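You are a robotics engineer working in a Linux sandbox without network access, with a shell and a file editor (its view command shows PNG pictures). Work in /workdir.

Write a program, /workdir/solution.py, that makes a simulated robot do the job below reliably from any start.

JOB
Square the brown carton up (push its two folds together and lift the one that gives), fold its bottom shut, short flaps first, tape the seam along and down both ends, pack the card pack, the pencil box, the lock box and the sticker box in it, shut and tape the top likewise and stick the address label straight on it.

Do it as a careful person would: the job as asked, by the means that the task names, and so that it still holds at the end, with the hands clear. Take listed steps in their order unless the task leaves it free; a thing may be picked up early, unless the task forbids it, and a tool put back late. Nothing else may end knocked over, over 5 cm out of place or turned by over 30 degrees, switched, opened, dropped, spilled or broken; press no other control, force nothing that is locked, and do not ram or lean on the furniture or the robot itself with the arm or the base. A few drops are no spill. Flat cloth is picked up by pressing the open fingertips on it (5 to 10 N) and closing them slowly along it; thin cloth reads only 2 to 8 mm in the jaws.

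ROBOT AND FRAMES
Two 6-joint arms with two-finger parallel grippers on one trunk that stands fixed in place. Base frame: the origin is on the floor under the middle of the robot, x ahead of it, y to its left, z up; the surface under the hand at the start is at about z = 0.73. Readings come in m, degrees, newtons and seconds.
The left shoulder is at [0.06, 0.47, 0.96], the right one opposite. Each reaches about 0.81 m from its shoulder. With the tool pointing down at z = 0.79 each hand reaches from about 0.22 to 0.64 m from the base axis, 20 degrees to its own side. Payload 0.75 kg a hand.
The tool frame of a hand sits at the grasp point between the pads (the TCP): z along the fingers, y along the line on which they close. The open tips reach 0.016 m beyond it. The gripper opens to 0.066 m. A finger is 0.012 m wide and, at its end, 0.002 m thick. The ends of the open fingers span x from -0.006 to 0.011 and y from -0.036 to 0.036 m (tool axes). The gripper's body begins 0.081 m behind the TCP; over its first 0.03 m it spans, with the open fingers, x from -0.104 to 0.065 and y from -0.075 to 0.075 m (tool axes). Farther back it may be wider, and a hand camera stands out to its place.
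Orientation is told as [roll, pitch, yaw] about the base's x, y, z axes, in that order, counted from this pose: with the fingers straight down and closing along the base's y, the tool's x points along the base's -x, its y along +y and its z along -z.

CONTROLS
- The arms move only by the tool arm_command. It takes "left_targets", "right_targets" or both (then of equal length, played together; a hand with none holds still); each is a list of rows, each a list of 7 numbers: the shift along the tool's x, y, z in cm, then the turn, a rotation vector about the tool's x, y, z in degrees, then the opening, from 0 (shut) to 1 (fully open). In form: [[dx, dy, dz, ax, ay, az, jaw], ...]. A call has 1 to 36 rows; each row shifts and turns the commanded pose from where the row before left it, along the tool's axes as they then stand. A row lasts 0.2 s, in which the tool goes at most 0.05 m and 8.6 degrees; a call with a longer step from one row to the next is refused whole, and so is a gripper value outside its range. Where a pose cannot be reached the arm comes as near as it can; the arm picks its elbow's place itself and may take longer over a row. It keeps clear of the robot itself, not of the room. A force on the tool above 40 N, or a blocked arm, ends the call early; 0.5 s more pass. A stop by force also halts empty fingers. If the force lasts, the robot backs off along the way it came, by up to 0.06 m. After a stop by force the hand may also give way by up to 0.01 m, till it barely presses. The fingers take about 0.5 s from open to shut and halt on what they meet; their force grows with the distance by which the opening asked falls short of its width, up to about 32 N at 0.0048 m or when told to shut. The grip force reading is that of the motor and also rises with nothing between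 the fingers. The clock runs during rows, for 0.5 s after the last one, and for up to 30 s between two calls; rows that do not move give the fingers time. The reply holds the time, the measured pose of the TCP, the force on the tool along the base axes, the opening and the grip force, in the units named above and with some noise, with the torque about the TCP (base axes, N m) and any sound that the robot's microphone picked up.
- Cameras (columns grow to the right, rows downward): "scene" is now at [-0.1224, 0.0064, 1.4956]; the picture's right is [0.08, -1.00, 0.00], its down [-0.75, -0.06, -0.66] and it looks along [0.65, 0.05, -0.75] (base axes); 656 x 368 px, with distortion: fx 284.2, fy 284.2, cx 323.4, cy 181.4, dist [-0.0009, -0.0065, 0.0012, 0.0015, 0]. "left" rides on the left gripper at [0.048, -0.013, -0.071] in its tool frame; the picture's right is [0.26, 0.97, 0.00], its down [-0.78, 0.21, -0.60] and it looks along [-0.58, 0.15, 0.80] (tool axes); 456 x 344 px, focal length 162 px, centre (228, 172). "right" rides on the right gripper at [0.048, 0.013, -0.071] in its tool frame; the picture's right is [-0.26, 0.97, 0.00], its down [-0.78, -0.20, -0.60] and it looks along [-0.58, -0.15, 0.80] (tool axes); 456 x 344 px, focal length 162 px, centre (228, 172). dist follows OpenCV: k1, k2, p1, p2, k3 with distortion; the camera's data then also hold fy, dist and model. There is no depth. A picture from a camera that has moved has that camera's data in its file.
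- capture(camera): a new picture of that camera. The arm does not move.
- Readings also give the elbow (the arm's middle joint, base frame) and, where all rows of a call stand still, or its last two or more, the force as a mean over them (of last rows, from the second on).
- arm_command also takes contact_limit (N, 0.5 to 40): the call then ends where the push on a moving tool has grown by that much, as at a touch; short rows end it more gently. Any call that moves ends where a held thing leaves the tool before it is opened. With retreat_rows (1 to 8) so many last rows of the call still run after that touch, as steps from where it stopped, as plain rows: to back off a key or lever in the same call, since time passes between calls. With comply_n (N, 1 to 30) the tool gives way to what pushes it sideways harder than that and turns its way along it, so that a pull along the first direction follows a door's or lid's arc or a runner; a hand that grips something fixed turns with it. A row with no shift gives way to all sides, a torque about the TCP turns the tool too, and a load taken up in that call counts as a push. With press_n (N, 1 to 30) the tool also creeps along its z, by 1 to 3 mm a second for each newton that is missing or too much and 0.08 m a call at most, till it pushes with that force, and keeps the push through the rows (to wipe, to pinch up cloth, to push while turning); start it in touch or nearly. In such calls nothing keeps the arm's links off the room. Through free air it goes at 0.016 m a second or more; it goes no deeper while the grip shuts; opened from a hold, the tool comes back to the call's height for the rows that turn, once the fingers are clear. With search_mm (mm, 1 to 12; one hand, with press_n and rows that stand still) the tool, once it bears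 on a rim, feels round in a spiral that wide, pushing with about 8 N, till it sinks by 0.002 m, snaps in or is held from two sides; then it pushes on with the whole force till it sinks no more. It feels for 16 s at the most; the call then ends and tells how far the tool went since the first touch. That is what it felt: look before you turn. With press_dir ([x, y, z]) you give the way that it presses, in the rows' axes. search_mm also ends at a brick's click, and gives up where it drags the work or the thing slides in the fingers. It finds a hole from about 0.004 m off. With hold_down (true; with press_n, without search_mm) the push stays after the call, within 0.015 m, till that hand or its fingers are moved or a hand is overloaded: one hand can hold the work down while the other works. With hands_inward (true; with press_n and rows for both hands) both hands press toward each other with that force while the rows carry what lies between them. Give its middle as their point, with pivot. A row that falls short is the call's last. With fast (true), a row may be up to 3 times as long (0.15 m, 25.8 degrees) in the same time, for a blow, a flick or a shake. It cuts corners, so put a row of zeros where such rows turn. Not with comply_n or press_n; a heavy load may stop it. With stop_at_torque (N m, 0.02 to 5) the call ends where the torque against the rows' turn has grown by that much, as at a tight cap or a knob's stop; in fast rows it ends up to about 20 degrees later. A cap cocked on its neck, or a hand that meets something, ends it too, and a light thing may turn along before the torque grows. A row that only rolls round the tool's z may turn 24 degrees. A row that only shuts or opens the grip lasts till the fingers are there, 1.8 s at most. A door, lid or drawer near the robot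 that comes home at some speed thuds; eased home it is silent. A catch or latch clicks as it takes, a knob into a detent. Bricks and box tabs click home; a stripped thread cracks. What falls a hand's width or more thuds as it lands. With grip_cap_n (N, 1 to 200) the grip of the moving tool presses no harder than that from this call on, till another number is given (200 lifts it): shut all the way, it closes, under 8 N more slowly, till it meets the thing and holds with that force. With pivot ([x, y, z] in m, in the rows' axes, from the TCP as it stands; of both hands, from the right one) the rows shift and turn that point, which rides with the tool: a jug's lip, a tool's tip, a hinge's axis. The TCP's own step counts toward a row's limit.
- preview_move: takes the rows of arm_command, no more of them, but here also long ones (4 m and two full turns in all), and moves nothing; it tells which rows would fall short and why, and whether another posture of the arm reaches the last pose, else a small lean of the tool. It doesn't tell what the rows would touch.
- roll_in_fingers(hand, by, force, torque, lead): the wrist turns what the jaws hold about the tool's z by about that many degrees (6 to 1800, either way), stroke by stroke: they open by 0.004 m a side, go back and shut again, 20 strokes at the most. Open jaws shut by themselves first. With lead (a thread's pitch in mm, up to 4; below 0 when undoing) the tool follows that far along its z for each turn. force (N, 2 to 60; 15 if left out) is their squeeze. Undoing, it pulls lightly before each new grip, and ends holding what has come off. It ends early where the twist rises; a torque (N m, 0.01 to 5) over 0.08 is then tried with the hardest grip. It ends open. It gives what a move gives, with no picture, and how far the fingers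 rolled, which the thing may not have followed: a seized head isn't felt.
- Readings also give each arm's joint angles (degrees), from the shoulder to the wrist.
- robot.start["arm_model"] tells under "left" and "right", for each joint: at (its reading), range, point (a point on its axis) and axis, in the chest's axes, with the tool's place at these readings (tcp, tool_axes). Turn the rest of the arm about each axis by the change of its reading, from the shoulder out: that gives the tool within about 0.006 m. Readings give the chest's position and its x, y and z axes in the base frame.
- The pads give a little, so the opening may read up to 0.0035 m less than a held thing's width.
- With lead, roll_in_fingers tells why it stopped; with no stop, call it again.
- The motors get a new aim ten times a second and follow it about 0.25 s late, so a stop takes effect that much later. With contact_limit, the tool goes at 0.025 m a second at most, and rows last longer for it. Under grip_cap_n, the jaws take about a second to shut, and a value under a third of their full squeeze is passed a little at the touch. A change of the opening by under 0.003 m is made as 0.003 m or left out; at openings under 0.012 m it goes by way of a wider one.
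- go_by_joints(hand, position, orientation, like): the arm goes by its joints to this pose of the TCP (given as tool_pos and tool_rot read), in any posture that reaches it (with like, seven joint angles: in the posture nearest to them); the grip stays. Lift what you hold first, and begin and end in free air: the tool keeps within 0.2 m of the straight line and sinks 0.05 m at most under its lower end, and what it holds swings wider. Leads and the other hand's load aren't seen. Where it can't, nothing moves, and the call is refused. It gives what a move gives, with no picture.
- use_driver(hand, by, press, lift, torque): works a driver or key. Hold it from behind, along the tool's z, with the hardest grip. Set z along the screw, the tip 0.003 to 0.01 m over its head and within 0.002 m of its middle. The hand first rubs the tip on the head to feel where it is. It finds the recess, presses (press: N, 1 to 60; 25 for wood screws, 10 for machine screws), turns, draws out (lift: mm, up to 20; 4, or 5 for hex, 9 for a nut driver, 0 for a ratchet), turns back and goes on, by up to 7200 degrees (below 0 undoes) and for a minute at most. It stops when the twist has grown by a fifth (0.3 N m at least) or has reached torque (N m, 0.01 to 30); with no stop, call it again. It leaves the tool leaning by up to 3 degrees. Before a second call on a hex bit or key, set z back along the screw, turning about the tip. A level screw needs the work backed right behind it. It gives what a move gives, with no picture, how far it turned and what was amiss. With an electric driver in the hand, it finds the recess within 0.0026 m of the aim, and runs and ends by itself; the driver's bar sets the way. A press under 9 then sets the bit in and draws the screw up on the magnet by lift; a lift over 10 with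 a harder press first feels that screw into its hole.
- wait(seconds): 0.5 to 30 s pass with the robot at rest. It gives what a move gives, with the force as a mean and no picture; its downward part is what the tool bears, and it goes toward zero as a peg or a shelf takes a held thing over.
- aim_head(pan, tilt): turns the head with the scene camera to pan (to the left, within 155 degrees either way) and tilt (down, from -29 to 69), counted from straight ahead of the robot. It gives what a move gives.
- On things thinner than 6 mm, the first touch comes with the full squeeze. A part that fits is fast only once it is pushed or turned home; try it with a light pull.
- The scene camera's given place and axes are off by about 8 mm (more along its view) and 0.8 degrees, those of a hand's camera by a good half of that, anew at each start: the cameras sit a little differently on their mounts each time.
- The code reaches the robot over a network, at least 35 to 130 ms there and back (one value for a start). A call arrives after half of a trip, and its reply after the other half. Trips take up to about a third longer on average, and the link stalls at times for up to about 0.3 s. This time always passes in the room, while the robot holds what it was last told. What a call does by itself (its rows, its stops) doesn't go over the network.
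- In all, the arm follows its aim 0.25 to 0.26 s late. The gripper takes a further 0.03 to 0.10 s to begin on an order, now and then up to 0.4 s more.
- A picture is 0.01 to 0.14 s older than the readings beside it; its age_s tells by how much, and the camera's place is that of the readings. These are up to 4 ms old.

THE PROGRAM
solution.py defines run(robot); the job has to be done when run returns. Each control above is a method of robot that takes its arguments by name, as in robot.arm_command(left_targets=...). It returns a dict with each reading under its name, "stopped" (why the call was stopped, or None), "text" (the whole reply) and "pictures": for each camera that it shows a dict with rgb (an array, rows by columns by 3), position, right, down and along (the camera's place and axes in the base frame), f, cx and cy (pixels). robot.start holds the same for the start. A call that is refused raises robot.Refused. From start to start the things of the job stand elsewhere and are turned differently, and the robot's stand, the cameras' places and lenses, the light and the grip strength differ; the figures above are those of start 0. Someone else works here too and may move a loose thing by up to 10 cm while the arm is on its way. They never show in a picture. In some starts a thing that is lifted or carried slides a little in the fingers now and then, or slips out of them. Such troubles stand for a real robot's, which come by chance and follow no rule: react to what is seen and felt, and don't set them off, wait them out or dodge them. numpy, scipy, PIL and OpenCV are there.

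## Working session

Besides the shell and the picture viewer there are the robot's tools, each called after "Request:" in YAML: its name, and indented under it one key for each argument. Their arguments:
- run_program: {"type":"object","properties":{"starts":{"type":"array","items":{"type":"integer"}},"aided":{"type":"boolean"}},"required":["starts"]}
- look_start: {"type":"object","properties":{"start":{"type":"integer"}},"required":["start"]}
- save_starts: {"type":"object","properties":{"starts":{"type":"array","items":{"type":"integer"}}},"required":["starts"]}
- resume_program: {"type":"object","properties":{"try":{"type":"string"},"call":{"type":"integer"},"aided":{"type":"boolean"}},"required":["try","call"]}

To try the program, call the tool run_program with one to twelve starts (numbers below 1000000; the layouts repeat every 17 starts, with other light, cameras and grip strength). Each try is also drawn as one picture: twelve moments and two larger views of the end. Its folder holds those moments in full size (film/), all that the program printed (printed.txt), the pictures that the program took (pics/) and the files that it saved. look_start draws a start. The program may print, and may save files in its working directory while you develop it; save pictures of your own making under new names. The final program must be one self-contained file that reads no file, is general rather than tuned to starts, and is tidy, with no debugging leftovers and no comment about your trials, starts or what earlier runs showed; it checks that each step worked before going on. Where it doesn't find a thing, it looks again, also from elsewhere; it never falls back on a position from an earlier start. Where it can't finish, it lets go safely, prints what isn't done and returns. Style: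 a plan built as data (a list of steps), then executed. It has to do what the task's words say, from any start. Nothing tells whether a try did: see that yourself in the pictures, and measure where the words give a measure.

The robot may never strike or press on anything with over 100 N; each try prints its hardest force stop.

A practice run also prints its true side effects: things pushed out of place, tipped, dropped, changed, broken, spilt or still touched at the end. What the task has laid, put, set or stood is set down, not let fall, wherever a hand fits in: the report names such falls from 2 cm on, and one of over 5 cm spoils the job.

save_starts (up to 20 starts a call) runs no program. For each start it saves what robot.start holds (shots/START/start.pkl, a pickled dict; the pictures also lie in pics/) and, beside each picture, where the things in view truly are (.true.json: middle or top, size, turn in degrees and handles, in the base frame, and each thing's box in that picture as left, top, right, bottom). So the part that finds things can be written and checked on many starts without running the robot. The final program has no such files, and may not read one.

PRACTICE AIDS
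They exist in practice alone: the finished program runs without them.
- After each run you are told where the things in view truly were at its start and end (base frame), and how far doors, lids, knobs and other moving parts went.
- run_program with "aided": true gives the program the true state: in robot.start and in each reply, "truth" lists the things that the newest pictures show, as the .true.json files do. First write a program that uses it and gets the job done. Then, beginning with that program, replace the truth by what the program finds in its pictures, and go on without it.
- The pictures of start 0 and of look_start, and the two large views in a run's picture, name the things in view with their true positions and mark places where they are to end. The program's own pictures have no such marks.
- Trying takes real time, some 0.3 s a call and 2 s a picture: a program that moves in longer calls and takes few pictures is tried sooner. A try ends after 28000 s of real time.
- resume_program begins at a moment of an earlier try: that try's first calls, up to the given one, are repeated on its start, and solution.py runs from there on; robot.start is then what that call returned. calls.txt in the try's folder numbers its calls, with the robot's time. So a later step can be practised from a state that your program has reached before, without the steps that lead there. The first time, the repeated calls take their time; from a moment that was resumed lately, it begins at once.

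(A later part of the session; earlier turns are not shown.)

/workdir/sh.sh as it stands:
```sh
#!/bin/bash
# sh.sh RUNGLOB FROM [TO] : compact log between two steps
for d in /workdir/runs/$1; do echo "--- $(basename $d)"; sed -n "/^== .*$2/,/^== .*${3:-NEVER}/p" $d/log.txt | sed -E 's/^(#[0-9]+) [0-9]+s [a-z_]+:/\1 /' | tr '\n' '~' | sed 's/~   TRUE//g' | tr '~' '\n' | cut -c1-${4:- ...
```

```bash
cd /workdir && ./sh.sh '096*' 'tape the' NEVER 190
```

```text
--- 096_start14
== 165 [9] tape the bottom
#166 travel r 539,-171,1137 e -1,1,2 F -7,-3,-7 g 21.8 | 
#169 move r 533,-165,1036 e 1,-1,2 F 2,-0,-3 g 21.8 | 
#170 move l 374,-81,913 e 12,-9,51 F 8,-7,23 g 4.4 | 
#172 F-11 ask 4.0 f 2.6 g 22.0 est 4,-130,-11 |roller 2,-125,-3 t 84 404,-97,891 
#174 F-11 ask 5.0 f 4.7 g 22.0 est 2,-124,-17 |roller 1,-124,-10 t 84 404,-97,891 
#176 F-11 ask 5.9 f 4.8 g 22.4 est 2,-126,-17 |roller 4,-123,-11 t 83 404,-97,891 
#178 F-11 ask 6.8 f 6.4 g 23.3 est 4,-129,-12 |roller 5,-124,-6 t 82 404,-97,891 
#180 F0 ask 6.6 f 7.5 g 23.8 est 4,-130,1 |roller 2,-123,7 t 84 403,-98,891 rip
#182 F11 ask 5.9 f 6.0 g 23.8 est 2,-129,8 |roller 3,-125,14 t 84 402,-98,892 
#184 F22 ask 6.0 f 5.2 g 23.8 est 2,-128,17 |roller 3,-126,23 t 84 401,-98,892 
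#186 F22 ask 6.6 f 5.8 g 23.8 est 4,-128,21 |roller 3,-125,26 t 83 401,-98,892 
#188 F33 ask 6.8 f 6.2 g 23.8 est 2,-127,29 |roller 4,-127,35 t 82 400,-99,892 rip
#190 F44 ask 6.8 f 6.5 g 23.8 est 2,-127,39 |roller 4,-124,46 t 82 399,-99,892 
#191 move r 432,-109,1099 e 2,1,2 F 5,6,0 g 22.0 | rip
#192 move l 374,-81,914 e 16,-5,45 F 4,-1,18 g 5.1 | 
#194 T-93 ask 4.0 f 3.8 g 22.0 est 3,-90,63 |roller 8,-87,63 t 58 403,-98,891 rip
#196 T-93 ask 5.0 f 5.6 g 22.0 est 4,-90,63 |roller 8,-89,64 t 57 403,-98,891 
#198 T-105 ask 5.3 f 4.8 g 22.0 est 3,-102,61 |roller 6,-102,62 t 58 403,-98,891 
#200 T-105 ask 6.2 f 5.1 g 22.0 est 5,-103,60 |roller 6,-103,61 t 57 403,-98,891 
#202 T-105 ask 6.9 f 6.1 g 22.0 est 5,-103,58 |roller 5,-102,59 t 58 403,-98,891 
#204 T-94 ask 6.9 f 9.7 g 22.0 est 4,-98,57 |roller 5,-100,59 t 56 403,-98,891 
#206 T-84 ask 4.9 f 7.6 g 22.0 est 1,-87,57 |roller 3,-90,60 t 56 403,-98,891 
#208 T-73 ask 4.1 f 5.9 g 22.0 est 1,-75,57 |roller 2,-78,60 t 55 403,-98,891 rip
#210 T-62 ask 4.3 f 6.3 g 22.0 est -0,-65,57 |roller 1,-67,59 t 55 403,-98,891 rip
#212 T-52 ask 4.2 f 5.7 g 22.0 est -1,-53,57 |roller 1,-54,59 t 55 403,-98,891 
#214 T-41 ask 4.5 f 6.0 g 22.0 est -0,-43,56 |roller -1,-46,59 t 54 403,-98,891 rip
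#216 T-31 ask 4.6 f 6.1 g 22.0 est -0,-32,56 |roller 1,-35,59 t 54 403,-98,891 rip
#218 T-20 ask 4.7 f 5.6 g 22.0 est 1,-21,56 |roller 2,-24,60 t 54 403,-98,891 
#219 move l 381,-13,912 e -1,1,-1 F 0,-1,2 g 8.8 | 
#220 move l 381,-13,910 e 9,-8,36 F 2,-2,21 g 4.8 | 
#222 T-10 ask 4.0 f 5.6 g 22.0 est -3,-12,56 |roller -2,-14,59 t 53 402,-99,891 rip
#224 T1 ask 4.4 f 7.2 g 22.0 est -2,-2,56 |roller -0,-6,60 t 52 402,-99,891 
#226 T13 ask 3.8 f 5.0 g 22.0 est 1,12,56 |roller 1,8,60 t 52 402,-99,891 rip
#228 T13 ask 4.5 f 6.4 g 22.0 est 1,12,56 |roller 0,10,59 t 53 402,-99,891 
#230 T24 ask 4.4 f 3.9 g 22.0 est 1,25,56 |roller 3,24,59 t 53 402,-99,891 rip
#232 T24 ask 5.4 f 6.3 g 22.0 est 2,26,56 |roller 3,22,60 t 52 402,-99,891 
#234 T36 ask 5.3 f 7.1 g 22.0 est 1,35,56 |roller 1,31,59 t 51 402,-99,891 
#236 T47 ask 4.8 f 5.5 g 22.0 est -0,47,56 |roller -0,44,60 t 49 402,-99,891 rip
#238 T59 ask 5.1 f 7.4 g 22.0 est -1,58,56 |roller -1,55,59 t 46 402,-99,891 rip
#240 T70 ask 4.4 f 6.2 g 22.0 est -0,69,55 |roller -0,67,59 t 44 402,-99,891 
#242 T82 ask 4.4 f 6.2 g 22.0 est -2,80,55 |roller -1,76,60 t 41 402,-99,891 rip
#244 T94 ask 4.5 f 5.7 g 22.0 est -2,92,56 |roller -1,90,58 t 40 402,-99,891 rip
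#246 T105 ask 4.7 f 6.8 g 22.0 est -1,103,55 |roller -1,101,59 t 38 402,-99,891 
#247 move r 162,35,1019 e 1,0,1 F 0,1,-1 g 22.0 | 
#248 move l 381,-12,910 e 16,-7,43 F 3,-2,26 g 3.7 | 
#250 N32 ask 4.0 f -0.0 g 22.0 est -1,118,35 |roller -0,118,34 t 30 402,-99,891 
#252 N32 ask 5.0 f 2.1 g 22.0 est -1,117,24 |roller 1,119,24 t 32 404,-98,891 
#254 N32 ask 6.0 f 6.2 g 22.4 est -0,117,24 |roller 3,117,26 t 32 405,-98,891 rip
#256 N38 ask 6.0 f 6.6 g 23.1 est -1,118,24 |roller 1,117,28 t 33 405,-98,891 
#258 N44 ask 5.8 f 7.1 g 23.8 est 1,119,36 |roller -2,117,41 t 31 406,-97,891 rip
#260 N33 ask 5.3 f 5.9 g 23.8 est 2,118,33 |roller -2,118,37 t 29 406,-97,891 
#262 N22 ask 5.5 f 5.3 g 23.8 est 1,118,22 |roller -0,119,25 t 29 407,-97,891 rip
#264 N11 ask 6.0 f 4.7 g 23.8 est -0,117,12 |roller -2,117,17 t 28 407,-97,891 
#266 N11 ask 6.9 f 6.8 g 23.8 est -0,117,12 |roller -1,117,17 t 28 407,-97,891 
#268 N0 ask 6.5 f 5.3 g 23.8 est 0,117,0 |roller -2,117,4 t 27 407,-97,891 rip
#270 N-11 ask 7.0 f 6.0 g 23.8 est -1,116,-11 |roller -3,118,-8 t 27 408,-97,891 
#272 N-11 ask 3.0 f 2.4 g 23.8 est 1,83,33 |roller -1,118,-10 t 35 408,-97,891 
#274 N-11 ask 3.0 f -1.3 g 23.8 est -0,95,-9 |roller 7,146,-35 t 60 408,-97,891 
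#276 N-11 ask 3.0 f -0.1 g 23.8 est 1,97,-9 |roller 6,149,-26 t 67 408,-97,891 
#277 move r 222,2,1129 e -1,1,-3 F -1,2,-7 g 23.1 | snap
#278 move l 383,-8,969 e -2,-0,-5 F 1,-0,-3 g 8.8 | 
#279 travel r 543,-172,1155 e 2,-3,1 F -9,-4,-8 g 22.2 |   BBF=90 FBF=90 LBF=90 LW=88 RBF=90 at 409,-97,893 yaw 67 |roller -3,-117,116 t 92 gz 6,-4 H -48,-19,-6 4,-51,2 M 0.01
   OWN at 406,-102,62 skew -1 flaps 90,90,90,90
real 225
```

View /workdir/runs/096_start14/film.png

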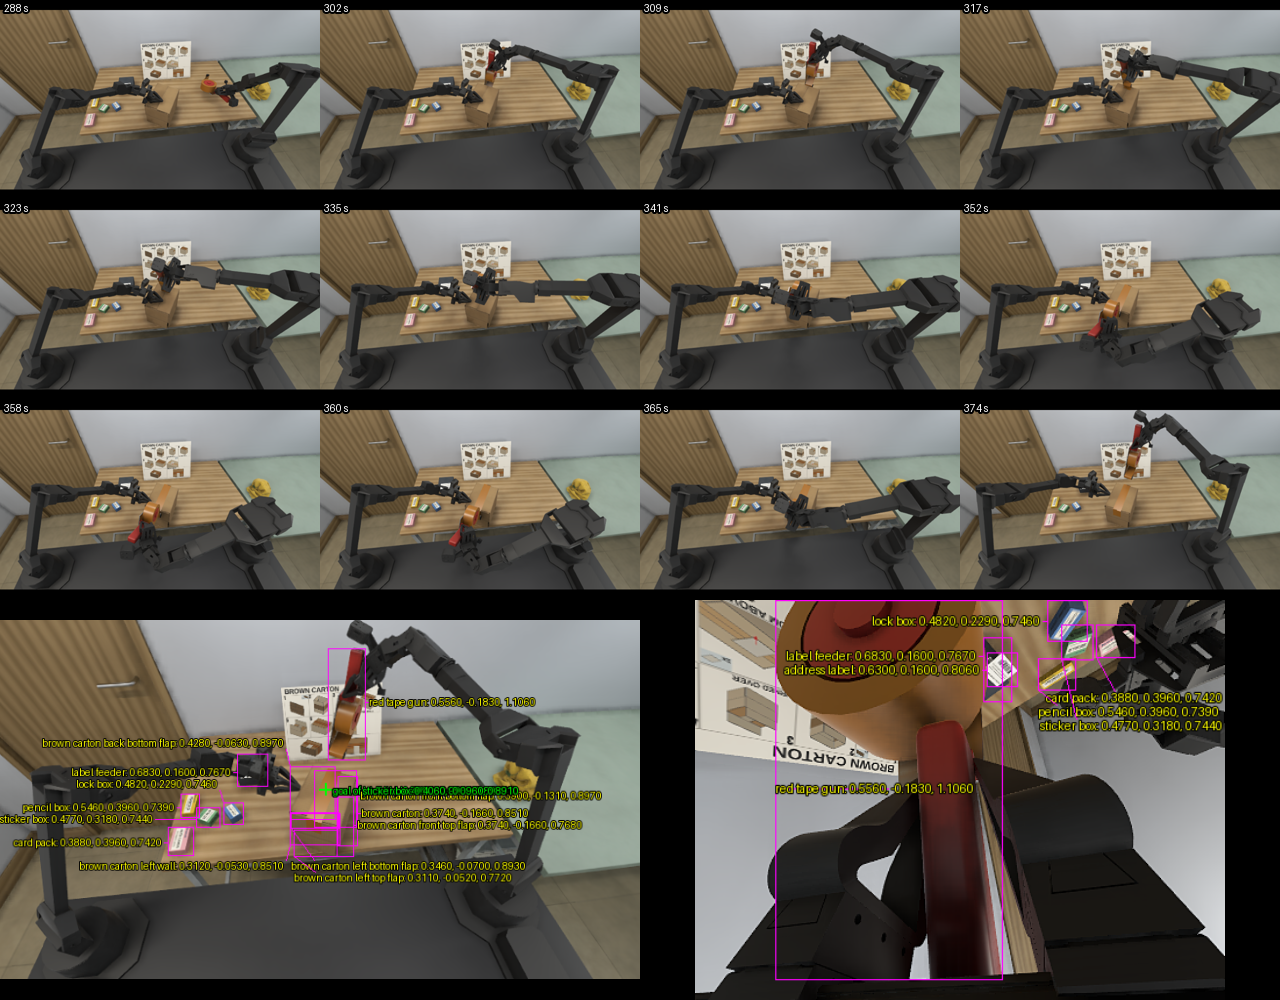

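```bash
cd /workdir && cat src/60_holds.py src/62_sketches.py src/65_job.py
```

```text
# ---------------------------------------------------------------- where the hands go on the carton

END = {"left": 1.0, "right": -1.0}
DIAGONAL, AJAR = 36.0, 0.12
TIP_CORNER = (-0.006, 0, 0.016)
ROLLER, ROLLER_RADIUS = np.array([0.141, -0.05, 0]), 0.0125
GUN_HANGING = T([-0.05, -0.018, -0.002], Ry(-41) @ DOWN @ Rz(180))


def fold_touch(flat, hand, y, z, lean):
    """Both fingertips against one fold of the flat carton, their heels no lower than the table."""
    return flat @ tip([0, y, max(z, 0.016 * np.sin(np.radians(lean)) + 0.003 * (hand == "right"))], Rz(-90 * END[hand]) @ Ry(-lean) @ DOWN, TIP_CORNER)


def opening(flat, angle, roll, leans, force):
    """Both hands pushing on the folds while the carton opens to this angle, rolled over its right lower crease."""
    crease = np.array([-HALF_LONG, BOARD])
    left = crease + (2 * HALF_LONG + BOARD) * Rz(roll)[:2, 0] - [0, 0.002 - roll * 0.0003]
    right = crease + (2 * HALF_WIDE + BOARD) * Rz(180 - angle + roll)[:2, 0] - [0, 0.006 - roll * 0.0003]
    push = flat[:3, :3] @ [0, *unit(left - right) * force]
    pushes = -push * [1, 1, 0] - 0.15 * force * Z, push
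    return {hand: (fold_touch(flat, hand, *point, lean), push) for hand, point, lean, push in zip(SIDE, (left, right), leans, pushes)}


def roof_pinch(skew, pitch=30):
    """The right hand on the upper bottom flap of the lying carton, in the carton's place; the flap bends with the pitch."""
    hinge = (HALF_WIDE + BOARD / 2) * Rz(skew)[:, 0] + [0, -0.005, LONG_HINGE]
    return T(hinge, Ry(pitch)) @ T((FLAP - 0.012) * Z, Ry(90) @ Rz(25) @ pointing(X, -Z))


def flap_pinch(place, flap, angle, skew=0.0, slack=0.0, firm=0.0):
    """The outer fingertip on a flap, whose end clears the inner finger by the slack; in a firm pinch the fingers lie along it.

    Gives the pose, the way that the finger pushes, and the jaws' opening.
    """
    along, reach, tilt, leans = {0: (-0.086, 0.05, -12 - 18 * firm, (25, 6, 22, 40, 40)),
                                 2: (-0.012, 0.056, 0, (25, 6, 20, 28, 28))}.get(flap, (0, 0.054, 0, (30, 6, 24, 43, 48)))
    lean = np.interp(angle, (-40, 0, 45, 90, 115), leans) * (1 - firm) - angle * firm
    across = np.radians(min(abs(angle + lean), 90))
    gap = BOARD * np.cos(across) + (FLAP - reach) * np.sin(across) + slack
    hinge = place @ T(turn=Rz(90 * flap - 90)) @ T([along, (HALF_WIDE, HALF_LONG)[flap % 2], (LONG_HINGE, SHORT_HINGE)[flap % 2]], Rz(skew))
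    pose = hinge @ tip(Rx(angle) @ [0, BOARD, reach], Rx(-lean) @ Ry(tilt) @ DOWN, (0, gap / 2, 0.016))
    return pose @ T(turn=Rz(180 * (flap > 0))), -hinge[:3, :3] @ Rx(angle) @ Y, gap / WIDE_OPEN


def toggle(place, x, y, z, lean=33, away=0):
    """The right hand's open fingers over both short flaps, leaning over the right wall."""
    return place @ tip([x, y, SHORT_HINGE + z], Rx(away) @ Ry(-lean) @ DOWN)


def straddling(place):
    """The right hand's open fingers, one on each long flap."""
    return place @ tip([0, -0.012, LID], Rz(-90) @ DOWN)


def holding(place, x, y, z=0.0, lean=72):
    """The left hand's lower finger on the shut flaps: either steep, on its tip, or flat, on its back. In between, its tip digs in."""
    return place @ tip([x, y, LID + z + 0.004 * (lean > 60)], Rz(-90) @ Rx(-lean) @ Ry(-12) @ DOWN, (0, AJAR * WIDE_OPEN / 2, 0.016))


def item_grip(turn, pitch, along=0.0, height=0.005):
    """The fingers on the long sides of a box, in the box's place."""
    return T(turn=Rz(turn)) @ tip([along, 0, height + 0.006 * abs(np.sin(np.radians(pitch)))], Ry(pitch) @ DOWN)


def stack_place(place, end, height):
    """The place of a box in the carton, in the half toward this end."""
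    return place @ T([0, end * 0.0505, 2 * BOARD - ON_BOTTOM + height], Rz(-90 * end))


def spreading(place, hand, angle):
    """Shut fingers inside a long flap, pushing it outward to this angle; the left hand has the right flap."""
    side = place @ T(turn=Rz(90 + 90 * END[hand]))
    return side @ tip([HALF_WIDE, 0, LONG_HINGE] + Ry(-angle) @ [-0.004, 0, 0.058], Rx(12 - 12 * END[hand]) @ Ry(12) @ DOWN)


def gun_grip(roll):
    """The right hand on the gun's handle, so aslant that the handle's tail soon rests against the hand."""
    return T([-0.05, -0.017, -0.002], Rx(roll) @ Ry(-36) @ DOWN @ Rz(180))


def gun_at(place, y, z, raise_by, x=0.0):
    """The gun's place with its roller's middle there and its handle raised toward the near end."""
    turn = np.array([-Y, Z, -X]).T @ Rz(-raise_by)
    return place @ T(np.array([x, y, z]) - turn @ ROLLER, turn)


def corner_grip(line, hand, roll, pitch, off=0.0):
    """Open fingers round an upright edge of the carton; the line's x runs through two such edges."""
    end = END[hand]
    turn = pointing(-end * X, end * Y)
    turn = turn if turn[2, 0] > 0 else turn @ Rz(180)
    return line @ T(turn=Rx(-roll)) @ T([end * 0.102, 0, 0], Rz(DIAGONAL - 45)) @ tip([end * off, 0, 0], Ry(-end * pitch) @ turn)


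# ---------------------------------------------------------------- the room that the steps take up

Sketch = namedtuple("Sketch", "poses points feet")
FLAP_HANDS = ("left", "left", "right", "right")
FOLD_LEANS = {"left": 13, "right": 22}
OPENING = np.array([[35, 0, 20, 20, 12], [80, 0, 45, 10, 8], [105, 12, 55, 0, 8], [135, 25, 70, 0, 8], [110, 8, 60, 0, 6], [85, 0, 50, 0, 2]])
LYING_SKEW = -20.0
TOGGLE_OUT = ((0.032, -0.005, 0.005, 25, 5), (0.012, -0.015, 0.04, 15, 10), (-0.005, -0.03, 0.075, 12, 15), (-0.01, -0.04, 0.12, 12, 15))
STANDING, SPREAD = T([0.012, 0.009, 0], Rz(-45)), -27.0
FLIP_HEIGHT, FLIP_PITCH = 0.022, 26.0
STACKS = {"card pack": (1, None), "pencil box": (-1, None), "lock box": (-1, "pencil box"), "sticker box": (1, "card pack")}
GUN_POINTS = np.vstack([box_points(raised(place, -TABLE - GUN_HEIGHT), size) for place, size in boxes_of("gun", [0, 0, 0])])


def sketch(poses, points, feet):
    """What a step takes up round the origin of its spot: (hand, pose, jaw), further points, and points that need the table under them."""
    return Sketch([pose[:2] for pose in poses], np.vstack([hand_points(*pose[1:]) for pose in poses] + points), feet)


def carton_points(turn, height, flaps=OPEN, skew=0.0, lying=False):
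    return box_points(*carton_box(Carton([0, 0, turn], skew, flaps, height, lying))) - TABLE * Z


def diagonal(spot, height, flipped=False):
    """The line through two upright edges of the carton round which it is turned over."""
    return raised(on_table(spot), height) @ T(turn=Rz(90 + (DIAGONAL if flipped else -DIAGONAL)))


def popping_sketch():
    poses = [(hand, fold_touch(T(), hand, y, z, FOLD_LEANS[hand]), 0.7) for hand, y in zip(SIDE, (0.123, -0.275)) for z in (0.002, 0.05)]
    return sketch(poses, [box_points(FLAT_MIDDLE, FLAT_SIZE)], rectangle(FLAT_MIDDLE, (0.07, 0.36)))


def opening_sketch():
    poses = [(hand, pose, 0.7) for angle, roll, *leans, force in OPENING[1:] for hand, (pose, _) in opening(T(), angle, roll, leans, force).items()]
    pinch = raised(place_of(Carton([0, 0, 0], LYING_SKEW, OPEN, ON_FLAPS, True)), -TABLE) @ roof_pinch(LYING_SKEW)
    poses += [("right", shifted(pinch, by), 1) for by in ([0, 0, 0], [-0.028, 0, -0.025])]
    return sketch(poses, [carton_points(0, ON_FLAPS, skew=LYING_SKEW, lying=True)], rectangle(T(), (0.13, 0.21)))


def working_sketch():
    poses, points = [], [carton_points(turn, ON_FLAPS) for turn in (-45, -30, -15, 0)]
    for height, rest in ((ON_FLAPS, 0), (ON_BOTTOM, SPREAD)):
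        place = T(height * Z)
        poses += [(hand, flap_pinch(place, flap, angle)[0], 0.5) for flap, hand in enumerate(FLAP_HANDS) for angle in ((rest, 92), (0, 112))[flap % 2]]
        poses += [("left", flap_pinch(place, 0, angle, firm=1)[0], 0.5) for angle in (rest, 45)]
        poses += [("right", toggle(place, 0.045, 0, -0.02), 1), ("left", holding(place, -0.018, 0.04), 0), ("left", holding(place, 0.045, 0.06), 0)]
        guns = [gun_at(place, *at) for at in ((-0.135, 0.07, 82), (-0.12, 0.005, 82), (0, 0.06, 55), (0.121, 0.045, 30), (0.121, 0.01, 30))]
        poses += [("right", gun @ GUN_HANGING, 0.33) for gun in guns]
        points += [app(gun, GUN_POINTS) for gun in guns] + [carton_points(0, height, (rest, 0, rest, 0))]
    line = raised(diagonal([0, 0, 0], ON_FLAPS - FLIP_HEIGHT), -TABLE)
    poses += [(hand, corner_grip(line, hand, 0, FLIP_PITCH, off), 1) for hand in SIDE for off in (0, 0.04)]
    stood = raised(STANDING, ON_FLAPS)
    poses += [("right", stood @ roof_pinch(LYING_SKEW, 0), 1), ("left", flap_pinch(stood, 1, 0, LYING_SKEW)[0], 1)]
    return sketch(poses, points, rectangle(T(), (0.07, 0.14)))


def packing_sketch():
    place, line = T(ON_BOTTOM * Z), raised(diagonal([0, 0, 0], ON_BOTTOM + FLIP_HEIGHT, True), -TABLE)
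    poses = [(hand, corner_grip(line, hand, 180, -FLIP_PITCH, off), 1) for hand in SIDE for off in (0, 0.04)]
    poses += [("left", stack_place(place, end, 0.06) @ item_grip(0, 0, 0.014), 1) for end in (1, -1)]
    poses += [(hand, spreading(place, hand, angle), 0) for hand in SIDE for angle in (0, -70)]
    poses += [(FLAP_HANDS[flap], flap_pinch(place, flap, 0)[0], 1) for flap in (1, 3)]
    return sketch(poses, [carton_points(turn, ON_BOTTOM) for turn in (0, 30)], rectangle(T(), (0.07, 0.12)))


SKETCHES = {"popping": popping_sketch(), "opening": opening_sketch(), "working": working_sketch(), "packing": packing_sketch()}


# ---------------------------------------------------------------- what is known of the table

THINGS = ("flat", "gun", "feeder", *ITEMS)
UNSEEN = {"things": [(on_table([0.45, 0, 0]), (0.56, 1.4, 0.08))], "leaflet": [(on_table([0.7, -0.2, 0]), (0.22, 0.6, 0.3))]}


class Job:
    def __init__(self, robot):
        self.hands = Hands(robot)
        self.hands.room = dict(UNSEEN)
        self.spots, self.packed, self.chosen = {}, {}, {}
        self.table = self.carton = self.gun_home = self.gun_hold = None

    def note(self, name, spot):
        """Takes down where a thing lies; None when it has left the table."""
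        if spot is None:
            self.spots.pop(name, None)
            self.hands.room.pop(name, None)
        else:
            self.spots[name], self.hands.room[name] = np.array(spot, float), boxes_of(name, spot)

    def note_carton(self, carton=None, **changes):
        self.carton = (carton or self.carton)._replace(**changes)
        self.hands.room["carton"] = [carton_box(self.carton)]

    def outlooks(self, *free):
        """Sets of views: from where the cameras are, then with the free hands at other places."""
        yield [self.hands.view(name) for name in ("scene", *free)]
        for k in (None, 1, 3, 5):
            try:
                self.hands.travel({hand: pose_at(hand, REST[hand] if k is None else SURVEY[hand][k]) for hand in free})
            except Trouble:
                continue
            yield [self.hands.view(name) for name in ("scene", *free)]

    def look_for(self, name, *free):
        for views in self.outlooks(*free):
            spot = find(views, name, self.spots.get(name))
            if spot is not None:
                self.note(name, spot)
                return spot
        raise Trouble(f"the {name} is nowhere to be seen")

    def see_carton(self, *cameras, shift=0.01, skew=1.0, flaps=3.0):
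        """Fits the carton to new pictures; the numbers tell how sure its last state is. False if it isn't there."""
        views = [self.hands.view(name) for name in ("scene", *cameras)]
        state = lambda values: self.carton._replace(spot=values[:3], skew=values[3], flaps=tuple(values[4:]))
        fit = Fit(views, lambda values: carton_shape(state(values)), [*self.carton.spot, self.carton.skew, *self.carton.flaps],
                  [shift, shift, shift * 400, skew, *np.broadcast_to(flaps, 4)])
        if fit.score < 0.4 or fit.seen < 20:
            return False
        self.note_carton(state(fit.values))
        return True

    def on_top(self, points):
        """How far points keep inside the table's edge."""
        return (app(inv(self.table), points)[:, :2] * [1, -1]).min()

    def room_at(self, drawn, spot):
        """The room that a sketch laid at a spot leaves to each thing and to the robot's own limits."""
        place = on_table(spot)
        points = app(place, drawn.points)
        room = {name: min(box_distance(points, *box).min() for box in self.hands.room[name]) for name in self.spots if name != "flat"}
        room["reach"] = 0.003 * min(self.hands.spare(hand, place @ pose) for hand, pose in drawn.poses)
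        room["robot"] = min(off_the_robot(hand_points(place @ pose, 1)) for _, pose in drawn.poses) + 0.012
        room["table"] = self.on_top(app(place, drawn.feet))
        return room

    def merit(self, drawn, spot):
        """Up to 2 cm of room counts; a box that has to be moved aside costs a little."""
        room = self.room_at(drawn, spot)
        fixed = np.minimum([value for name, value in room.items() if name not in ITEMS], 0.02)
        return fixed.min() + 0.1 * fixed.sum() - 0.0015 * sum(room.get(name, 1) < 0.012 for name in ITEMS)

    def choose(self, stage, xs, ys, turns, cost=lambda spot: 0):
        spots = map(np.array, itertools.product(xs, ys, turns))
        self.chosen[stage] = max(spots, key=lambda spot: self.merit(SKETCHES[stage], spot) - cost(spot))

    def reserved(self):
        """Points that the coming stages will take up, down at the small boxes' height."""
        places = [(on_table(spot), SKETCHES[stage]) for stage, spot in self.chosen.items()]
        if "flat" in self.spots:
            places.append((mix(on_table(self.spots["flat"]), on_table(self.chosen["popping"]), 0.5), sketch([], [box_points(FLAT_MIDDLE, FLAT_SIZE)], None)))
        return np.vstack([app(place, drawn.points[drawn.points[:, 2] < 0.055]) for place, drawn in places])


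def survey(job):
    """Finds all things, and tunes the arms and cameras to them."""
    hands = job.hands
    hands.call("aim_head", pan=-6, tilt=50)
    for hand in SIDE:
        hands.anchor(hand)
    hands.rest()
    views = [hands.view("scene")]
    for stations in zip(*SURVEY.values()):
        hands.travel({hand: pose_at(hand, joints) for hand, joints in zip(SIDE, stations)})
        views += [hands.view(hand) for hand in SIDE]
    spots = {name: spot for name in THINGS for spot in [find(views[:1], name)] if spot is not None}
    spots = tune(hands, views, spots)
    job.table = find_table(views[0])
    spots.update(feeder=find(views[:1], "feeder"), leaflet=find_leaflet(views[0]))
    for name in THINGS:
        if spots.get(name) is None:
            spots[name] = job.look_for(name, *SIDE)
    hands.room = {"leaflet": UNSEEN["leaflet"]} if spots["leaflet"] is None else {}
    for name, spot in spots.items():
        job.note(name, spot)
```

```bash
cd /workdir && ls runs/096_start14/film runs/096_start14/pics | tail -22 && python3 - <<'E'
import cv2,glob
f=sorted(glob.glob('runs/096_start14/pics/*scene.png'))
ims=[cv2.imread(x) for x in f[-7:]]
out=[cv2.resize(i[110:290,230:410],None,fx=2.4,fy=2.4,interpolation=cv2.INTER_CUBIC) for i in ims[:6]]
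import numpy as np
big=np.vstack([np.hstack(out[:3]),np.hstack(out[3:6])])
cv2.imwrite('v/a.png',big)
E
```

```text
294_scene.json
294_scene.png
296_scene.json
296_scene.png
298_scene.json
298_scene.png
300_scene.json
300_scene.png
302_scene.json
302_scene.png
304_scene.json
304_scene.png
306_scene.json
306_scene.png
308_scene.json
308_scene.png
310_scene.json
310_scene.png
314_scene.json
314_scene.png
315_scene.json
315_scene.png
--
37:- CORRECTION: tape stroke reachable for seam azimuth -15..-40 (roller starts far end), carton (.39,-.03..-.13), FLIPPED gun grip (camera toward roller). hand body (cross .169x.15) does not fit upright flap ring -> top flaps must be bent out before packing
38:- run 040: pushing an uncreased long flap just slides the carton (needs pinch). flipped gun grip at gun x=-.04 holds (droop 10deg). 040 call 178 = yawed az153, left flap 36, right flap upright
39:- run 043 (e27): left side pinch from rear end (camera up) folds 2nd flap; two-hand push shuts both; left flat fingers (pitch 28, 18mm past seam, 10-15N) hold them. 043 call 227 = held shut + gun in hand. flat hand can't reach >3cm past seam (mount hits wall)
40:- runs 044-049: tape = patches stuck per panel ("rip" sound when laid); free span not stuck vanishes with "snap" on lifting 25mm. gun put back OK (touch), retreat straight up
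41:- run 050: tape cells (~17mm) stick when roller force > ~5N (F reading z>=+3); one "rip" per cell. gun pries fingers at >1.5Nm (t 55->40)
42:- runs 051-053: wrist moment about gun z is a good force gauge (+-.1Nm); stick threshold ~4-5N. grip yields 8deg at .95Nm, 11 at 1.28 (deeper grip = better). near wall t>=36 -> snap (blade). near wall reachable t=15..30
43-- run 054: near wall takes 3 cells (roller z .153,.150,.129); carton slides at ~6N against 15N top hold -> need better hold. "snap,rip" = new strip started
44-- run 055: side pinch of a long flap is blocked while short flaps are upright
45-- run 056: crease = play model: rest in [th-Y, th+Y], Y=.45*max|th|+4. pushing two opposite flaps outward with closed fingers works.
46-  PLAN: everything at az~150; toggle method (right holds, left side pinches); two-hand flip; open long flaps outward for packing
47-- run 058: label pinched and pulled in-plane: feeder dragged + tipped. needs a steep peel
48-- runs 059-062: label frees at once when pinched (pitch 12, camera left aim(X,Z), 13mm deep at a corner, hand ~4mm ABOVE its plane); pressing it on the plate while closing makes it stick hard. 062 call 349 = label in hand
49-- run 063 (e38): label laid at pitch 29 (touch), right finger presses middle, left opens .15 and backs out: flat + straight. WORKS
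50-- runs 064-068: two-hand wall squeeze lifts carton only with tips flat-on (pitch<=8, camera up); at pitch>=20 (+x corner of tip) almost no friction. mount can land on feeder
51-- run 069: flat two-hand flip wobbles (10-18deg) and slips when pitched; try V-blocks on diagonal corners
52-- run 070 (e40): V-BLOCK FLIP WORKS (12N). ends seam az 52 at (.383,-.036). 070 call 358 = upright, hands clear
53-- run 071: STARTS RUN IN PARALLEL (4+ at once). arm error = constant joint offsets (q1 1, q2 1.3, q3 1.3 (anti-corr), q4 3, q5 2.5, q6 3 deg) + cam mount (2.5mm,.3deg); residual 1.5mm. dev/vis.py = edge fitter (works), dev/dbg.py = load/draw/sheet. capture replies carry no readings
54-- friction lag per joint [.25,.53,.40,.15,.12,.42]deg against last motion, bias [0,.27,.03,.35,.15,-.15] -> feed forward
--
63:- run 093: closing works (steep brace, flat holder). 094: gun grip at pitch 36; open-loop tape lays far wall+top, roller lags (gun turns in fingers 8-14deg), near wall missed
```

View /workdir/v/a.png

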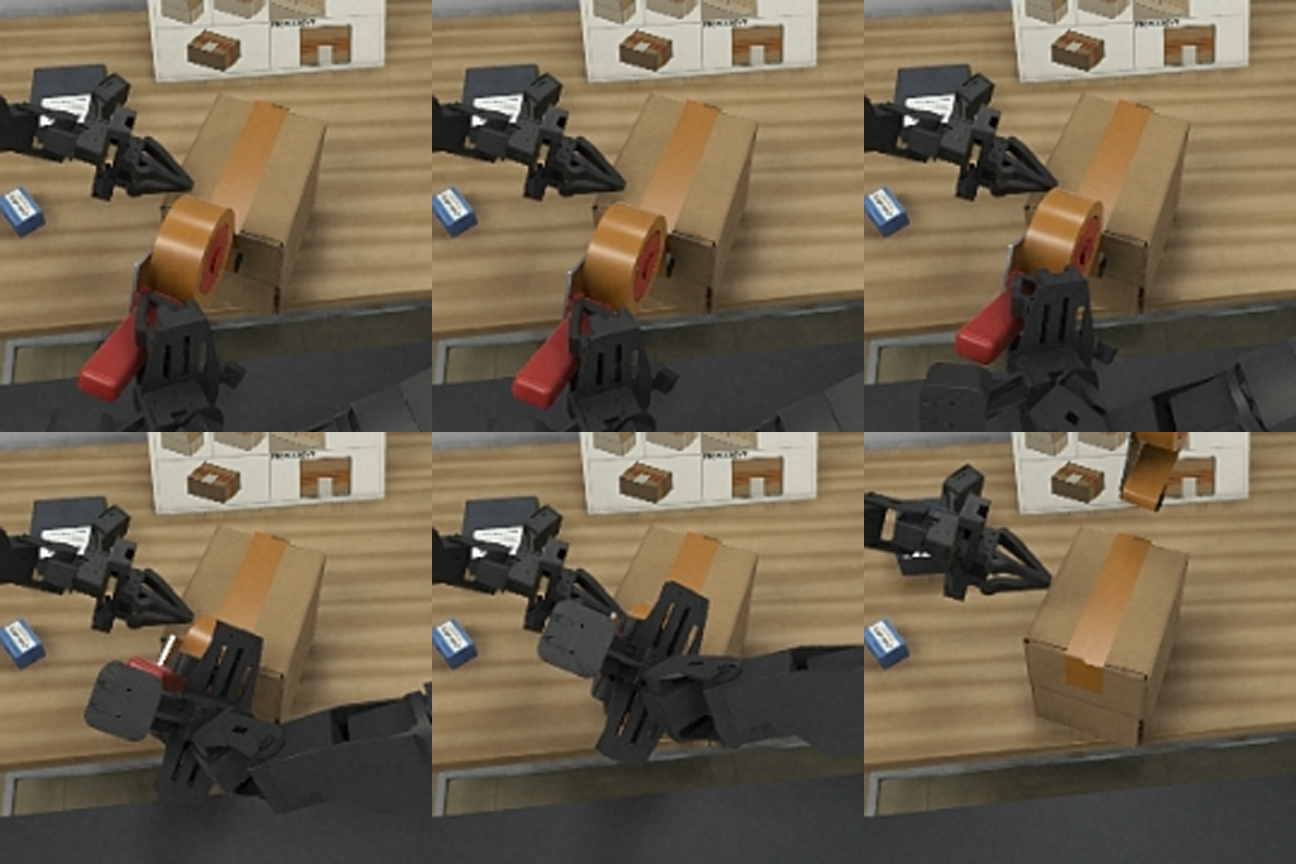

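```bash
cd /workdir; cat src/70_boxes.py src/74_fold.py
```

```text
# ---------------------------------------------------------------- picking and placing the small boxes

def jaw_for(name):
    return min(1.0, (ITEMS[name].size[1] + 0.018) / WIDE_OPEN)


def turns_of(name):
    size = ITEMS[name].size
    return (0, 90, 180, 270) if size[0] == size[1] else (0, 180)


def grip_room(job, name, hand, pose):
    """The room that a hand has round this grip of a box, and on its way out; up to 12 mm counts."""
    hands = job.hands
    if hands.spare(hand, pose) < 3:
        return -1.0
    return min(0.012, hands.clearance(hand, [pose, backed(pose, 0.02), backed(pose, 0.045)], jaw_for(name), (name,)))


def packing_grip(job, name, spot):
    """A nearly upright grip of the left hand, which fits into the carton; None if there is none."""
    grips = [item_grip(turn, pitch, 0.014 * (pitch > -5)) for pitch in (0, -8, -14) for turn in turns_of(name)]
    return next((grip for grip in grips if grip_room(job, name, "left", on_table(spot) @ grip) > 0.008), None)


def take(job, name, choose):
    """Picks a box up; choose gives the hand and the grip for its spot."""
    hands = job.hands
    job.look_for(name, "left")
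    for _ in range(4):
        spot = job.spots[name]
        hand, grip, *more = choose()
        hands.travel({hand: hands.hovering(hand, backed(on_table(spot) @ grip, 0.045), 0.02)}, {hand: jaw_for(name)})
        turn = wrap(job.look_for(name, hand)[2] - spot[2], 360 / len(turns_of(name)))
        job.note(name, [*job.spots[name][:2], spot[2] + turn])
        if np.linalg.norm(job.spots[name][:2] - spot[:2]) > 0.012 or abs(turn) > 10:
            continue
        pose = on_table(job.spots[name]) @ grip
        hands.travel({hand: backed(pose, 0.04)}, ignore=(name,))
        hands.settle(hand)
        hands.move({hand: pose}, step=0.012)
        hands.settle(hand, within=0.003)
        hands.grip({hand: 0}, 12)
        if abs(hands.gap(hand) - ITEMS[name].size[1] + 0.002) < 0.004:
            job.note(name, None)
            hands.load[hand] = Load(0.8, np.zeros(3), box_points(inv(grip), ITEMS[name].size))
            hands.move({hand: [raised(pose, 0.006), raised(backed(pose, 0.04), 0.006)]}, step=0.015)
            return hand, grip, *more
        hands.grip({hand: jaw_for(name)})
        hands.move({hand: backed(pose, 0.05)}, step=0.015)
    raise Trouble(f"the {name} would not be gripped")


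def still_holding(job, hand, name):
    if job.hands.gap(hand) < ITEMS[name].size[1] - 0.012:
        job.hands.load[hand] = NO_LOAD
        raise Trouble(f"the {name} has slipped out of the fingers")


def set_down(job, hand, name, pose):
    """Lowers a held box from just over its place until it bears on something, and lets go."""
    hands = job.hands
    still_holding(job, hand, name)
    hands.settle(hand)
    hands.move({hand: pressing(hand, raised(pose, -0.002), -4 * Z)}, step=0.008)
    hands.load[hand] = NO_LOAD
    hands.grip({hand: jaw_for(name)})


def parking_plan(job, name):
    """A hand, a grip and a spot out of the way where the left hand can take the box for packing."""
    here, size = job.spots[name], ITEMS[name].size
    grips = [(hand, item_grip(turn, pitch, along), abs(pitch) + 200 * abs(along)) for hand in SIDE for turn in turns_of(name)
             for pitch in (0, 15, -15, 30, -30, 42, -42) for along in ((0,) if size[0] < 0.08 else (0, 0.02, -0.02))]
    rated = [(grip_room(job, name, hand, on_table(here) @ grip) - 0.00002 * cost, hand, grip) for hand, grip, cost in grips]
    rated = sorted((entry for entry in rated if entry[0] > 0.002), key=lambda entry: -entry[0])
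    others = [box for other in job.spots if other != name for box in job.hands.room[other]]
    outline_of = lambda spot: box_points(on_table(spot), size, 0.025)

    def free_spots(xs, ys, reserved):
        merits = []
        for spot in map(np.array, itertools.product(xs, ys, (0, 30, 60, 90, 120, 150))):
            inside = job.on_top(rectangle(on_table(spot), size))
            if inside > 0.012 and box_distance(reserved, on_table(spot), size).min() > 0.016:
                gap = min(box_distance(outline_of(spot), *box).min() for box in others)
                if gap > 0.016:
                    merits.append((min(gap, 0.03) + min(inside, 0.02) + 0.02 * spot[1] - 0.03 * max(gap - 0.04, 0), spot))
        return [spot for _, spot in sorted(merits, key=lambda pair: -pair[0])]

    for spots in (free_spots(np.arange(0.24, 0.62, 0.015), np.arange(0.08, 0.46, 0.015), job.reserved()),
                  free_spots(np.arange(0.26, 0.46, 0.02), np.arange(-0.06, 0.14, 0.02), np.zeros((1, 3)))):
        for spot in spots[:150]:
            if packing_grip(job, name, spot) is not None:
                for _, hand, grip in rated[:12]:
                    for turn in (0, 180):
                        if grip_room(job, name, hand, on_table(spot + [0, 0, turn]) @ grip) > 0.01:
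                            return hand, grip, spot + [0, 0, turn]
    raise Trouble(f"there is no grip and no free place for the {name}")


def park(job, name):
    hands = job.hands
    hand, grip, spot = take(job, name, lambda: parking_plan(job, name))
    pose = on_table(spot) @ grip
    hands.travel({hand: raised(pose, 0.02)})
    set_down(job, hand, name, pose)
    job.note(name, spot)
    hands.move({hand: backed(pose, 0.05)}, step=0.02)
    if hand == "right":
        hands.rest(hand)


def parkable(job, name):
    try:
        return bool(parking_plan(job, name))
    except Trouble:
        return False


def make_room(job):
    """Moves the small boxes aside that lie where the carton and the hands will be."""
    for name in ITEMS:
        if name not in job.spots:
            job.look_for(name, *SIDE)
    for _ in range(10):
        room = {name: box_distance(job.reserved(), *job.hands.room[name][0]).min() for name in ITEMS}
        in_the_way = sorted((name for name in ITEMS if room[name] < 0.01), key=lambda name: -job.spots[name][1])
        name = next((name for name in in_the_way if parkable(job, name)), None)
        if name is None:
            break
        park(job, name)
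    if min(room.values()) < -0.005:
        raise Trouble("the small boxes could not be moved out of the way")


# ---------------------------------------------------------------- folding the flaps

SLACK, HOLD_DOWN = 0.014, 14.0


def pinch_flaps(job, *flaps):
    """Takes these flaps between the fingertips: the left long one firmly, others lightly."""
    hands, carton = job.hands, job.carton
    holds = {FLAP_HANDS[flap]: flap_pinch(place_of(carton), flap, carton.flaps[flap], carton.skew, firm=flap == 0)[0] for flap in flaps}
    wide = 1 if flaps[0] % 2 else 0.7
    hands.travel({hand: hands.hovering(hand, backed(hold, 0.035), 0.02) for hand, hold in holds.items()}, {hand: wide for hand in holds})
    hands.move(holds, step=0.012)
    hands.grip({hand: 0 for hand in holds}, 200 if flaps == (0,) else 8)
    if any(hands.gap(hand) < 0.001 for hand in holds):
        hands.grip({hand: wide for hand in holds})
        hands.move({hand: backed(hold, 0.05) for hand, hold in holds.items()})
        raise Trouble("a flap is not between the fingers")


def swing_flaps(job, goals, firm=(0, 0), braced=None):
    """Turns flaps inward to these angles. Firm tells how the pinch begins and ends; braced is where the left hand holds the carton."""
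    hands, place, paths, jaws, ends = job.hands, place_of(job.carton), {}, {}, {}
    count = 2 + int(max(*(abs(goal - job.carton.flaps[flap]) / 4 for flap, goal in goals.items()), 14 * (firm[0] - firm[1])))
    for flap, goal in goals.items():
        hand = FLAP_HANDS[flap]
        for share in shares(count):
            angle, held = np.interp(share, (0, 1), (job.carton.flaps[flap], goal)), np.interp(share, (0, 1), firm)
            ends[hand], way, jaw = flap_pinch(place, flap, angle, slack=SLACK * (held < 1), firm=held)
            push = (unit(way - 1.5 * Z) if flap == 0 else way) * (7.5, 4.5)[flap % 2] * np.clip(0.3 + angle / 20, 0.3, 1) * min(1, 4 * (1 - held))
            paths.setdefault(hand, []).append(pressing(hand, ends[hand], push))
            jaws.setdefault(hand, []).append(jaw * (held < 1))
            if braced is not None:
                paths.setdefault("left", []).append(pressing("left", braced, -0.5 * push * [1, 1, 0] - HOLD_DOWN * Z))
    free = hands.play(paths, jaws, grip_cap_n=200)
    job.note_carton(flaps=tuple(goals.get(flap, angle) for flap, angle in enumerate(job.carton.flaps)))
    if not free or any(apart(hands.at(hand), end)[0] > 0.025 for hand, end in ends.items()):
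        raise Trouble("a flap has jammed")


def hold_down(job, x, y):
    """Lays the left hand's finger on this place of the shut flaps, and presses there."""
    hands, place = job.hands, place_of(job.carton)
    hands.move({"left": [raised(hands.at("left"), 0.024), holding(place, x, y, 0.02), holding(place, x, y)]}, {"left": AJAR}, step=0.012)
    hands.move({"left": pressing("left", holding(place, x, y), -HOLD_DOWN * Z)}, step=0.01)


def fold_short_flaps(job):
    """Squares the carton and turns it to its working spot by its short flaps, and folds them in."""
    hands, start, goal = job.hands, job.carton, job.chosen["working"]
    pinch_flaps(job, 1, 3)
    states = [start._replace(skew=start.skew * (1 - share)) for share in shares(3)]
    states += [start._replace(skew=0.0, spot=start.spot + (goal - start.spot) * share) for share in shares(10)]
    hands.move({FLAP_HANDS[flap]: [flap_pinch(place_of(state), flap, 0, state.skew)[0] for state in states] for flap in (1, 3)}, step=0.01, turn=4)
    job.note_carton(states[-1], flaps=(start.flaps[0], 0, start.flaps[2], 0))
    for angle in (30, 102):
        swing_flaps(job, {1: angle, 3: angle})


def fold_long_flaps(job):
    """The right hand keeps both short flaps down until the left long flap is over them; then it folds the other."""
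    hands, place = job.hands, place_of(job.carton)
    near, way, _ = flap_pinch(place, 1, 104, slack=-0.022)
    leaving = [raised(flap_pinch(place, 3, angle, slack=SLACK)[0], up) for angle, up in ((70, 0.015), (40, 0.05))]
    hands.move({"left": pressing("left", near, 4 * way), "right": [*leaving, toggle(place, 0.045, -0.02, 0.1)]}, {"left": 0}, step=0.02)
    hands.grip({"right": 1})
    hands.move({"right": [pressing("right", toggle(place, 0.045, y, z), -force * Z) for y, z, force in
                          ((-0.02, 0.05, 0), (-0.018, -0.008, 4), (0, -0.014, 6))]}, step=0.008)
    hands.move({"left": raised(backed(near, 0.07), 0.045)}, step=0.02)
    pinch_flaps(job, 0)
    swing_flaps(job, {0: 42}, (1, 1))
    hands.grip({"right": 0.3})
    hands.move({"right": [toggle(place, *way) for way in TOGGLE_OUT]}, step=0.012, turn=5)
    swing_flaps(job, {0: 50}, (1, 1))
    swing_flaps(job, {0: 62}, (1, 0))
    swing_flaps(job, {0: 88})
    brace = holding(place, 0.025, 0.086, lean=40)
    hands.move({"left": pressing("left", brace, -HOLD_DOWN * Z)}, {"left": AJAR}, step=0.006)
    pinch_flaps(job, 2)
    for angle in (30, 88):
        swing_flaps(job, {2: angle}, braced=brace)
    hands.move({"right": pressing("right", straddling(place), -11 * Z)}, {"right": 0.62}, step=0.008, turn=4)
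    job.see_carton(flaps=1)
    hold_down(job, -0.018, 0.04)
    hands.move({"right": [straddling(place), raised(straddling(place), 0.06)]}, step=0.015)
    hands.rest("right")
    job.note_carton(flaps=(88, 90, 72, 90))
    if not job.see_carton("right", flaps=(3, 1, 16, 1)) or min(job.carton.flaps[::2]) < 80:
        raise Trouble("the long flaps are not shut")
    job.note_carton(flaps=SHUT)
```

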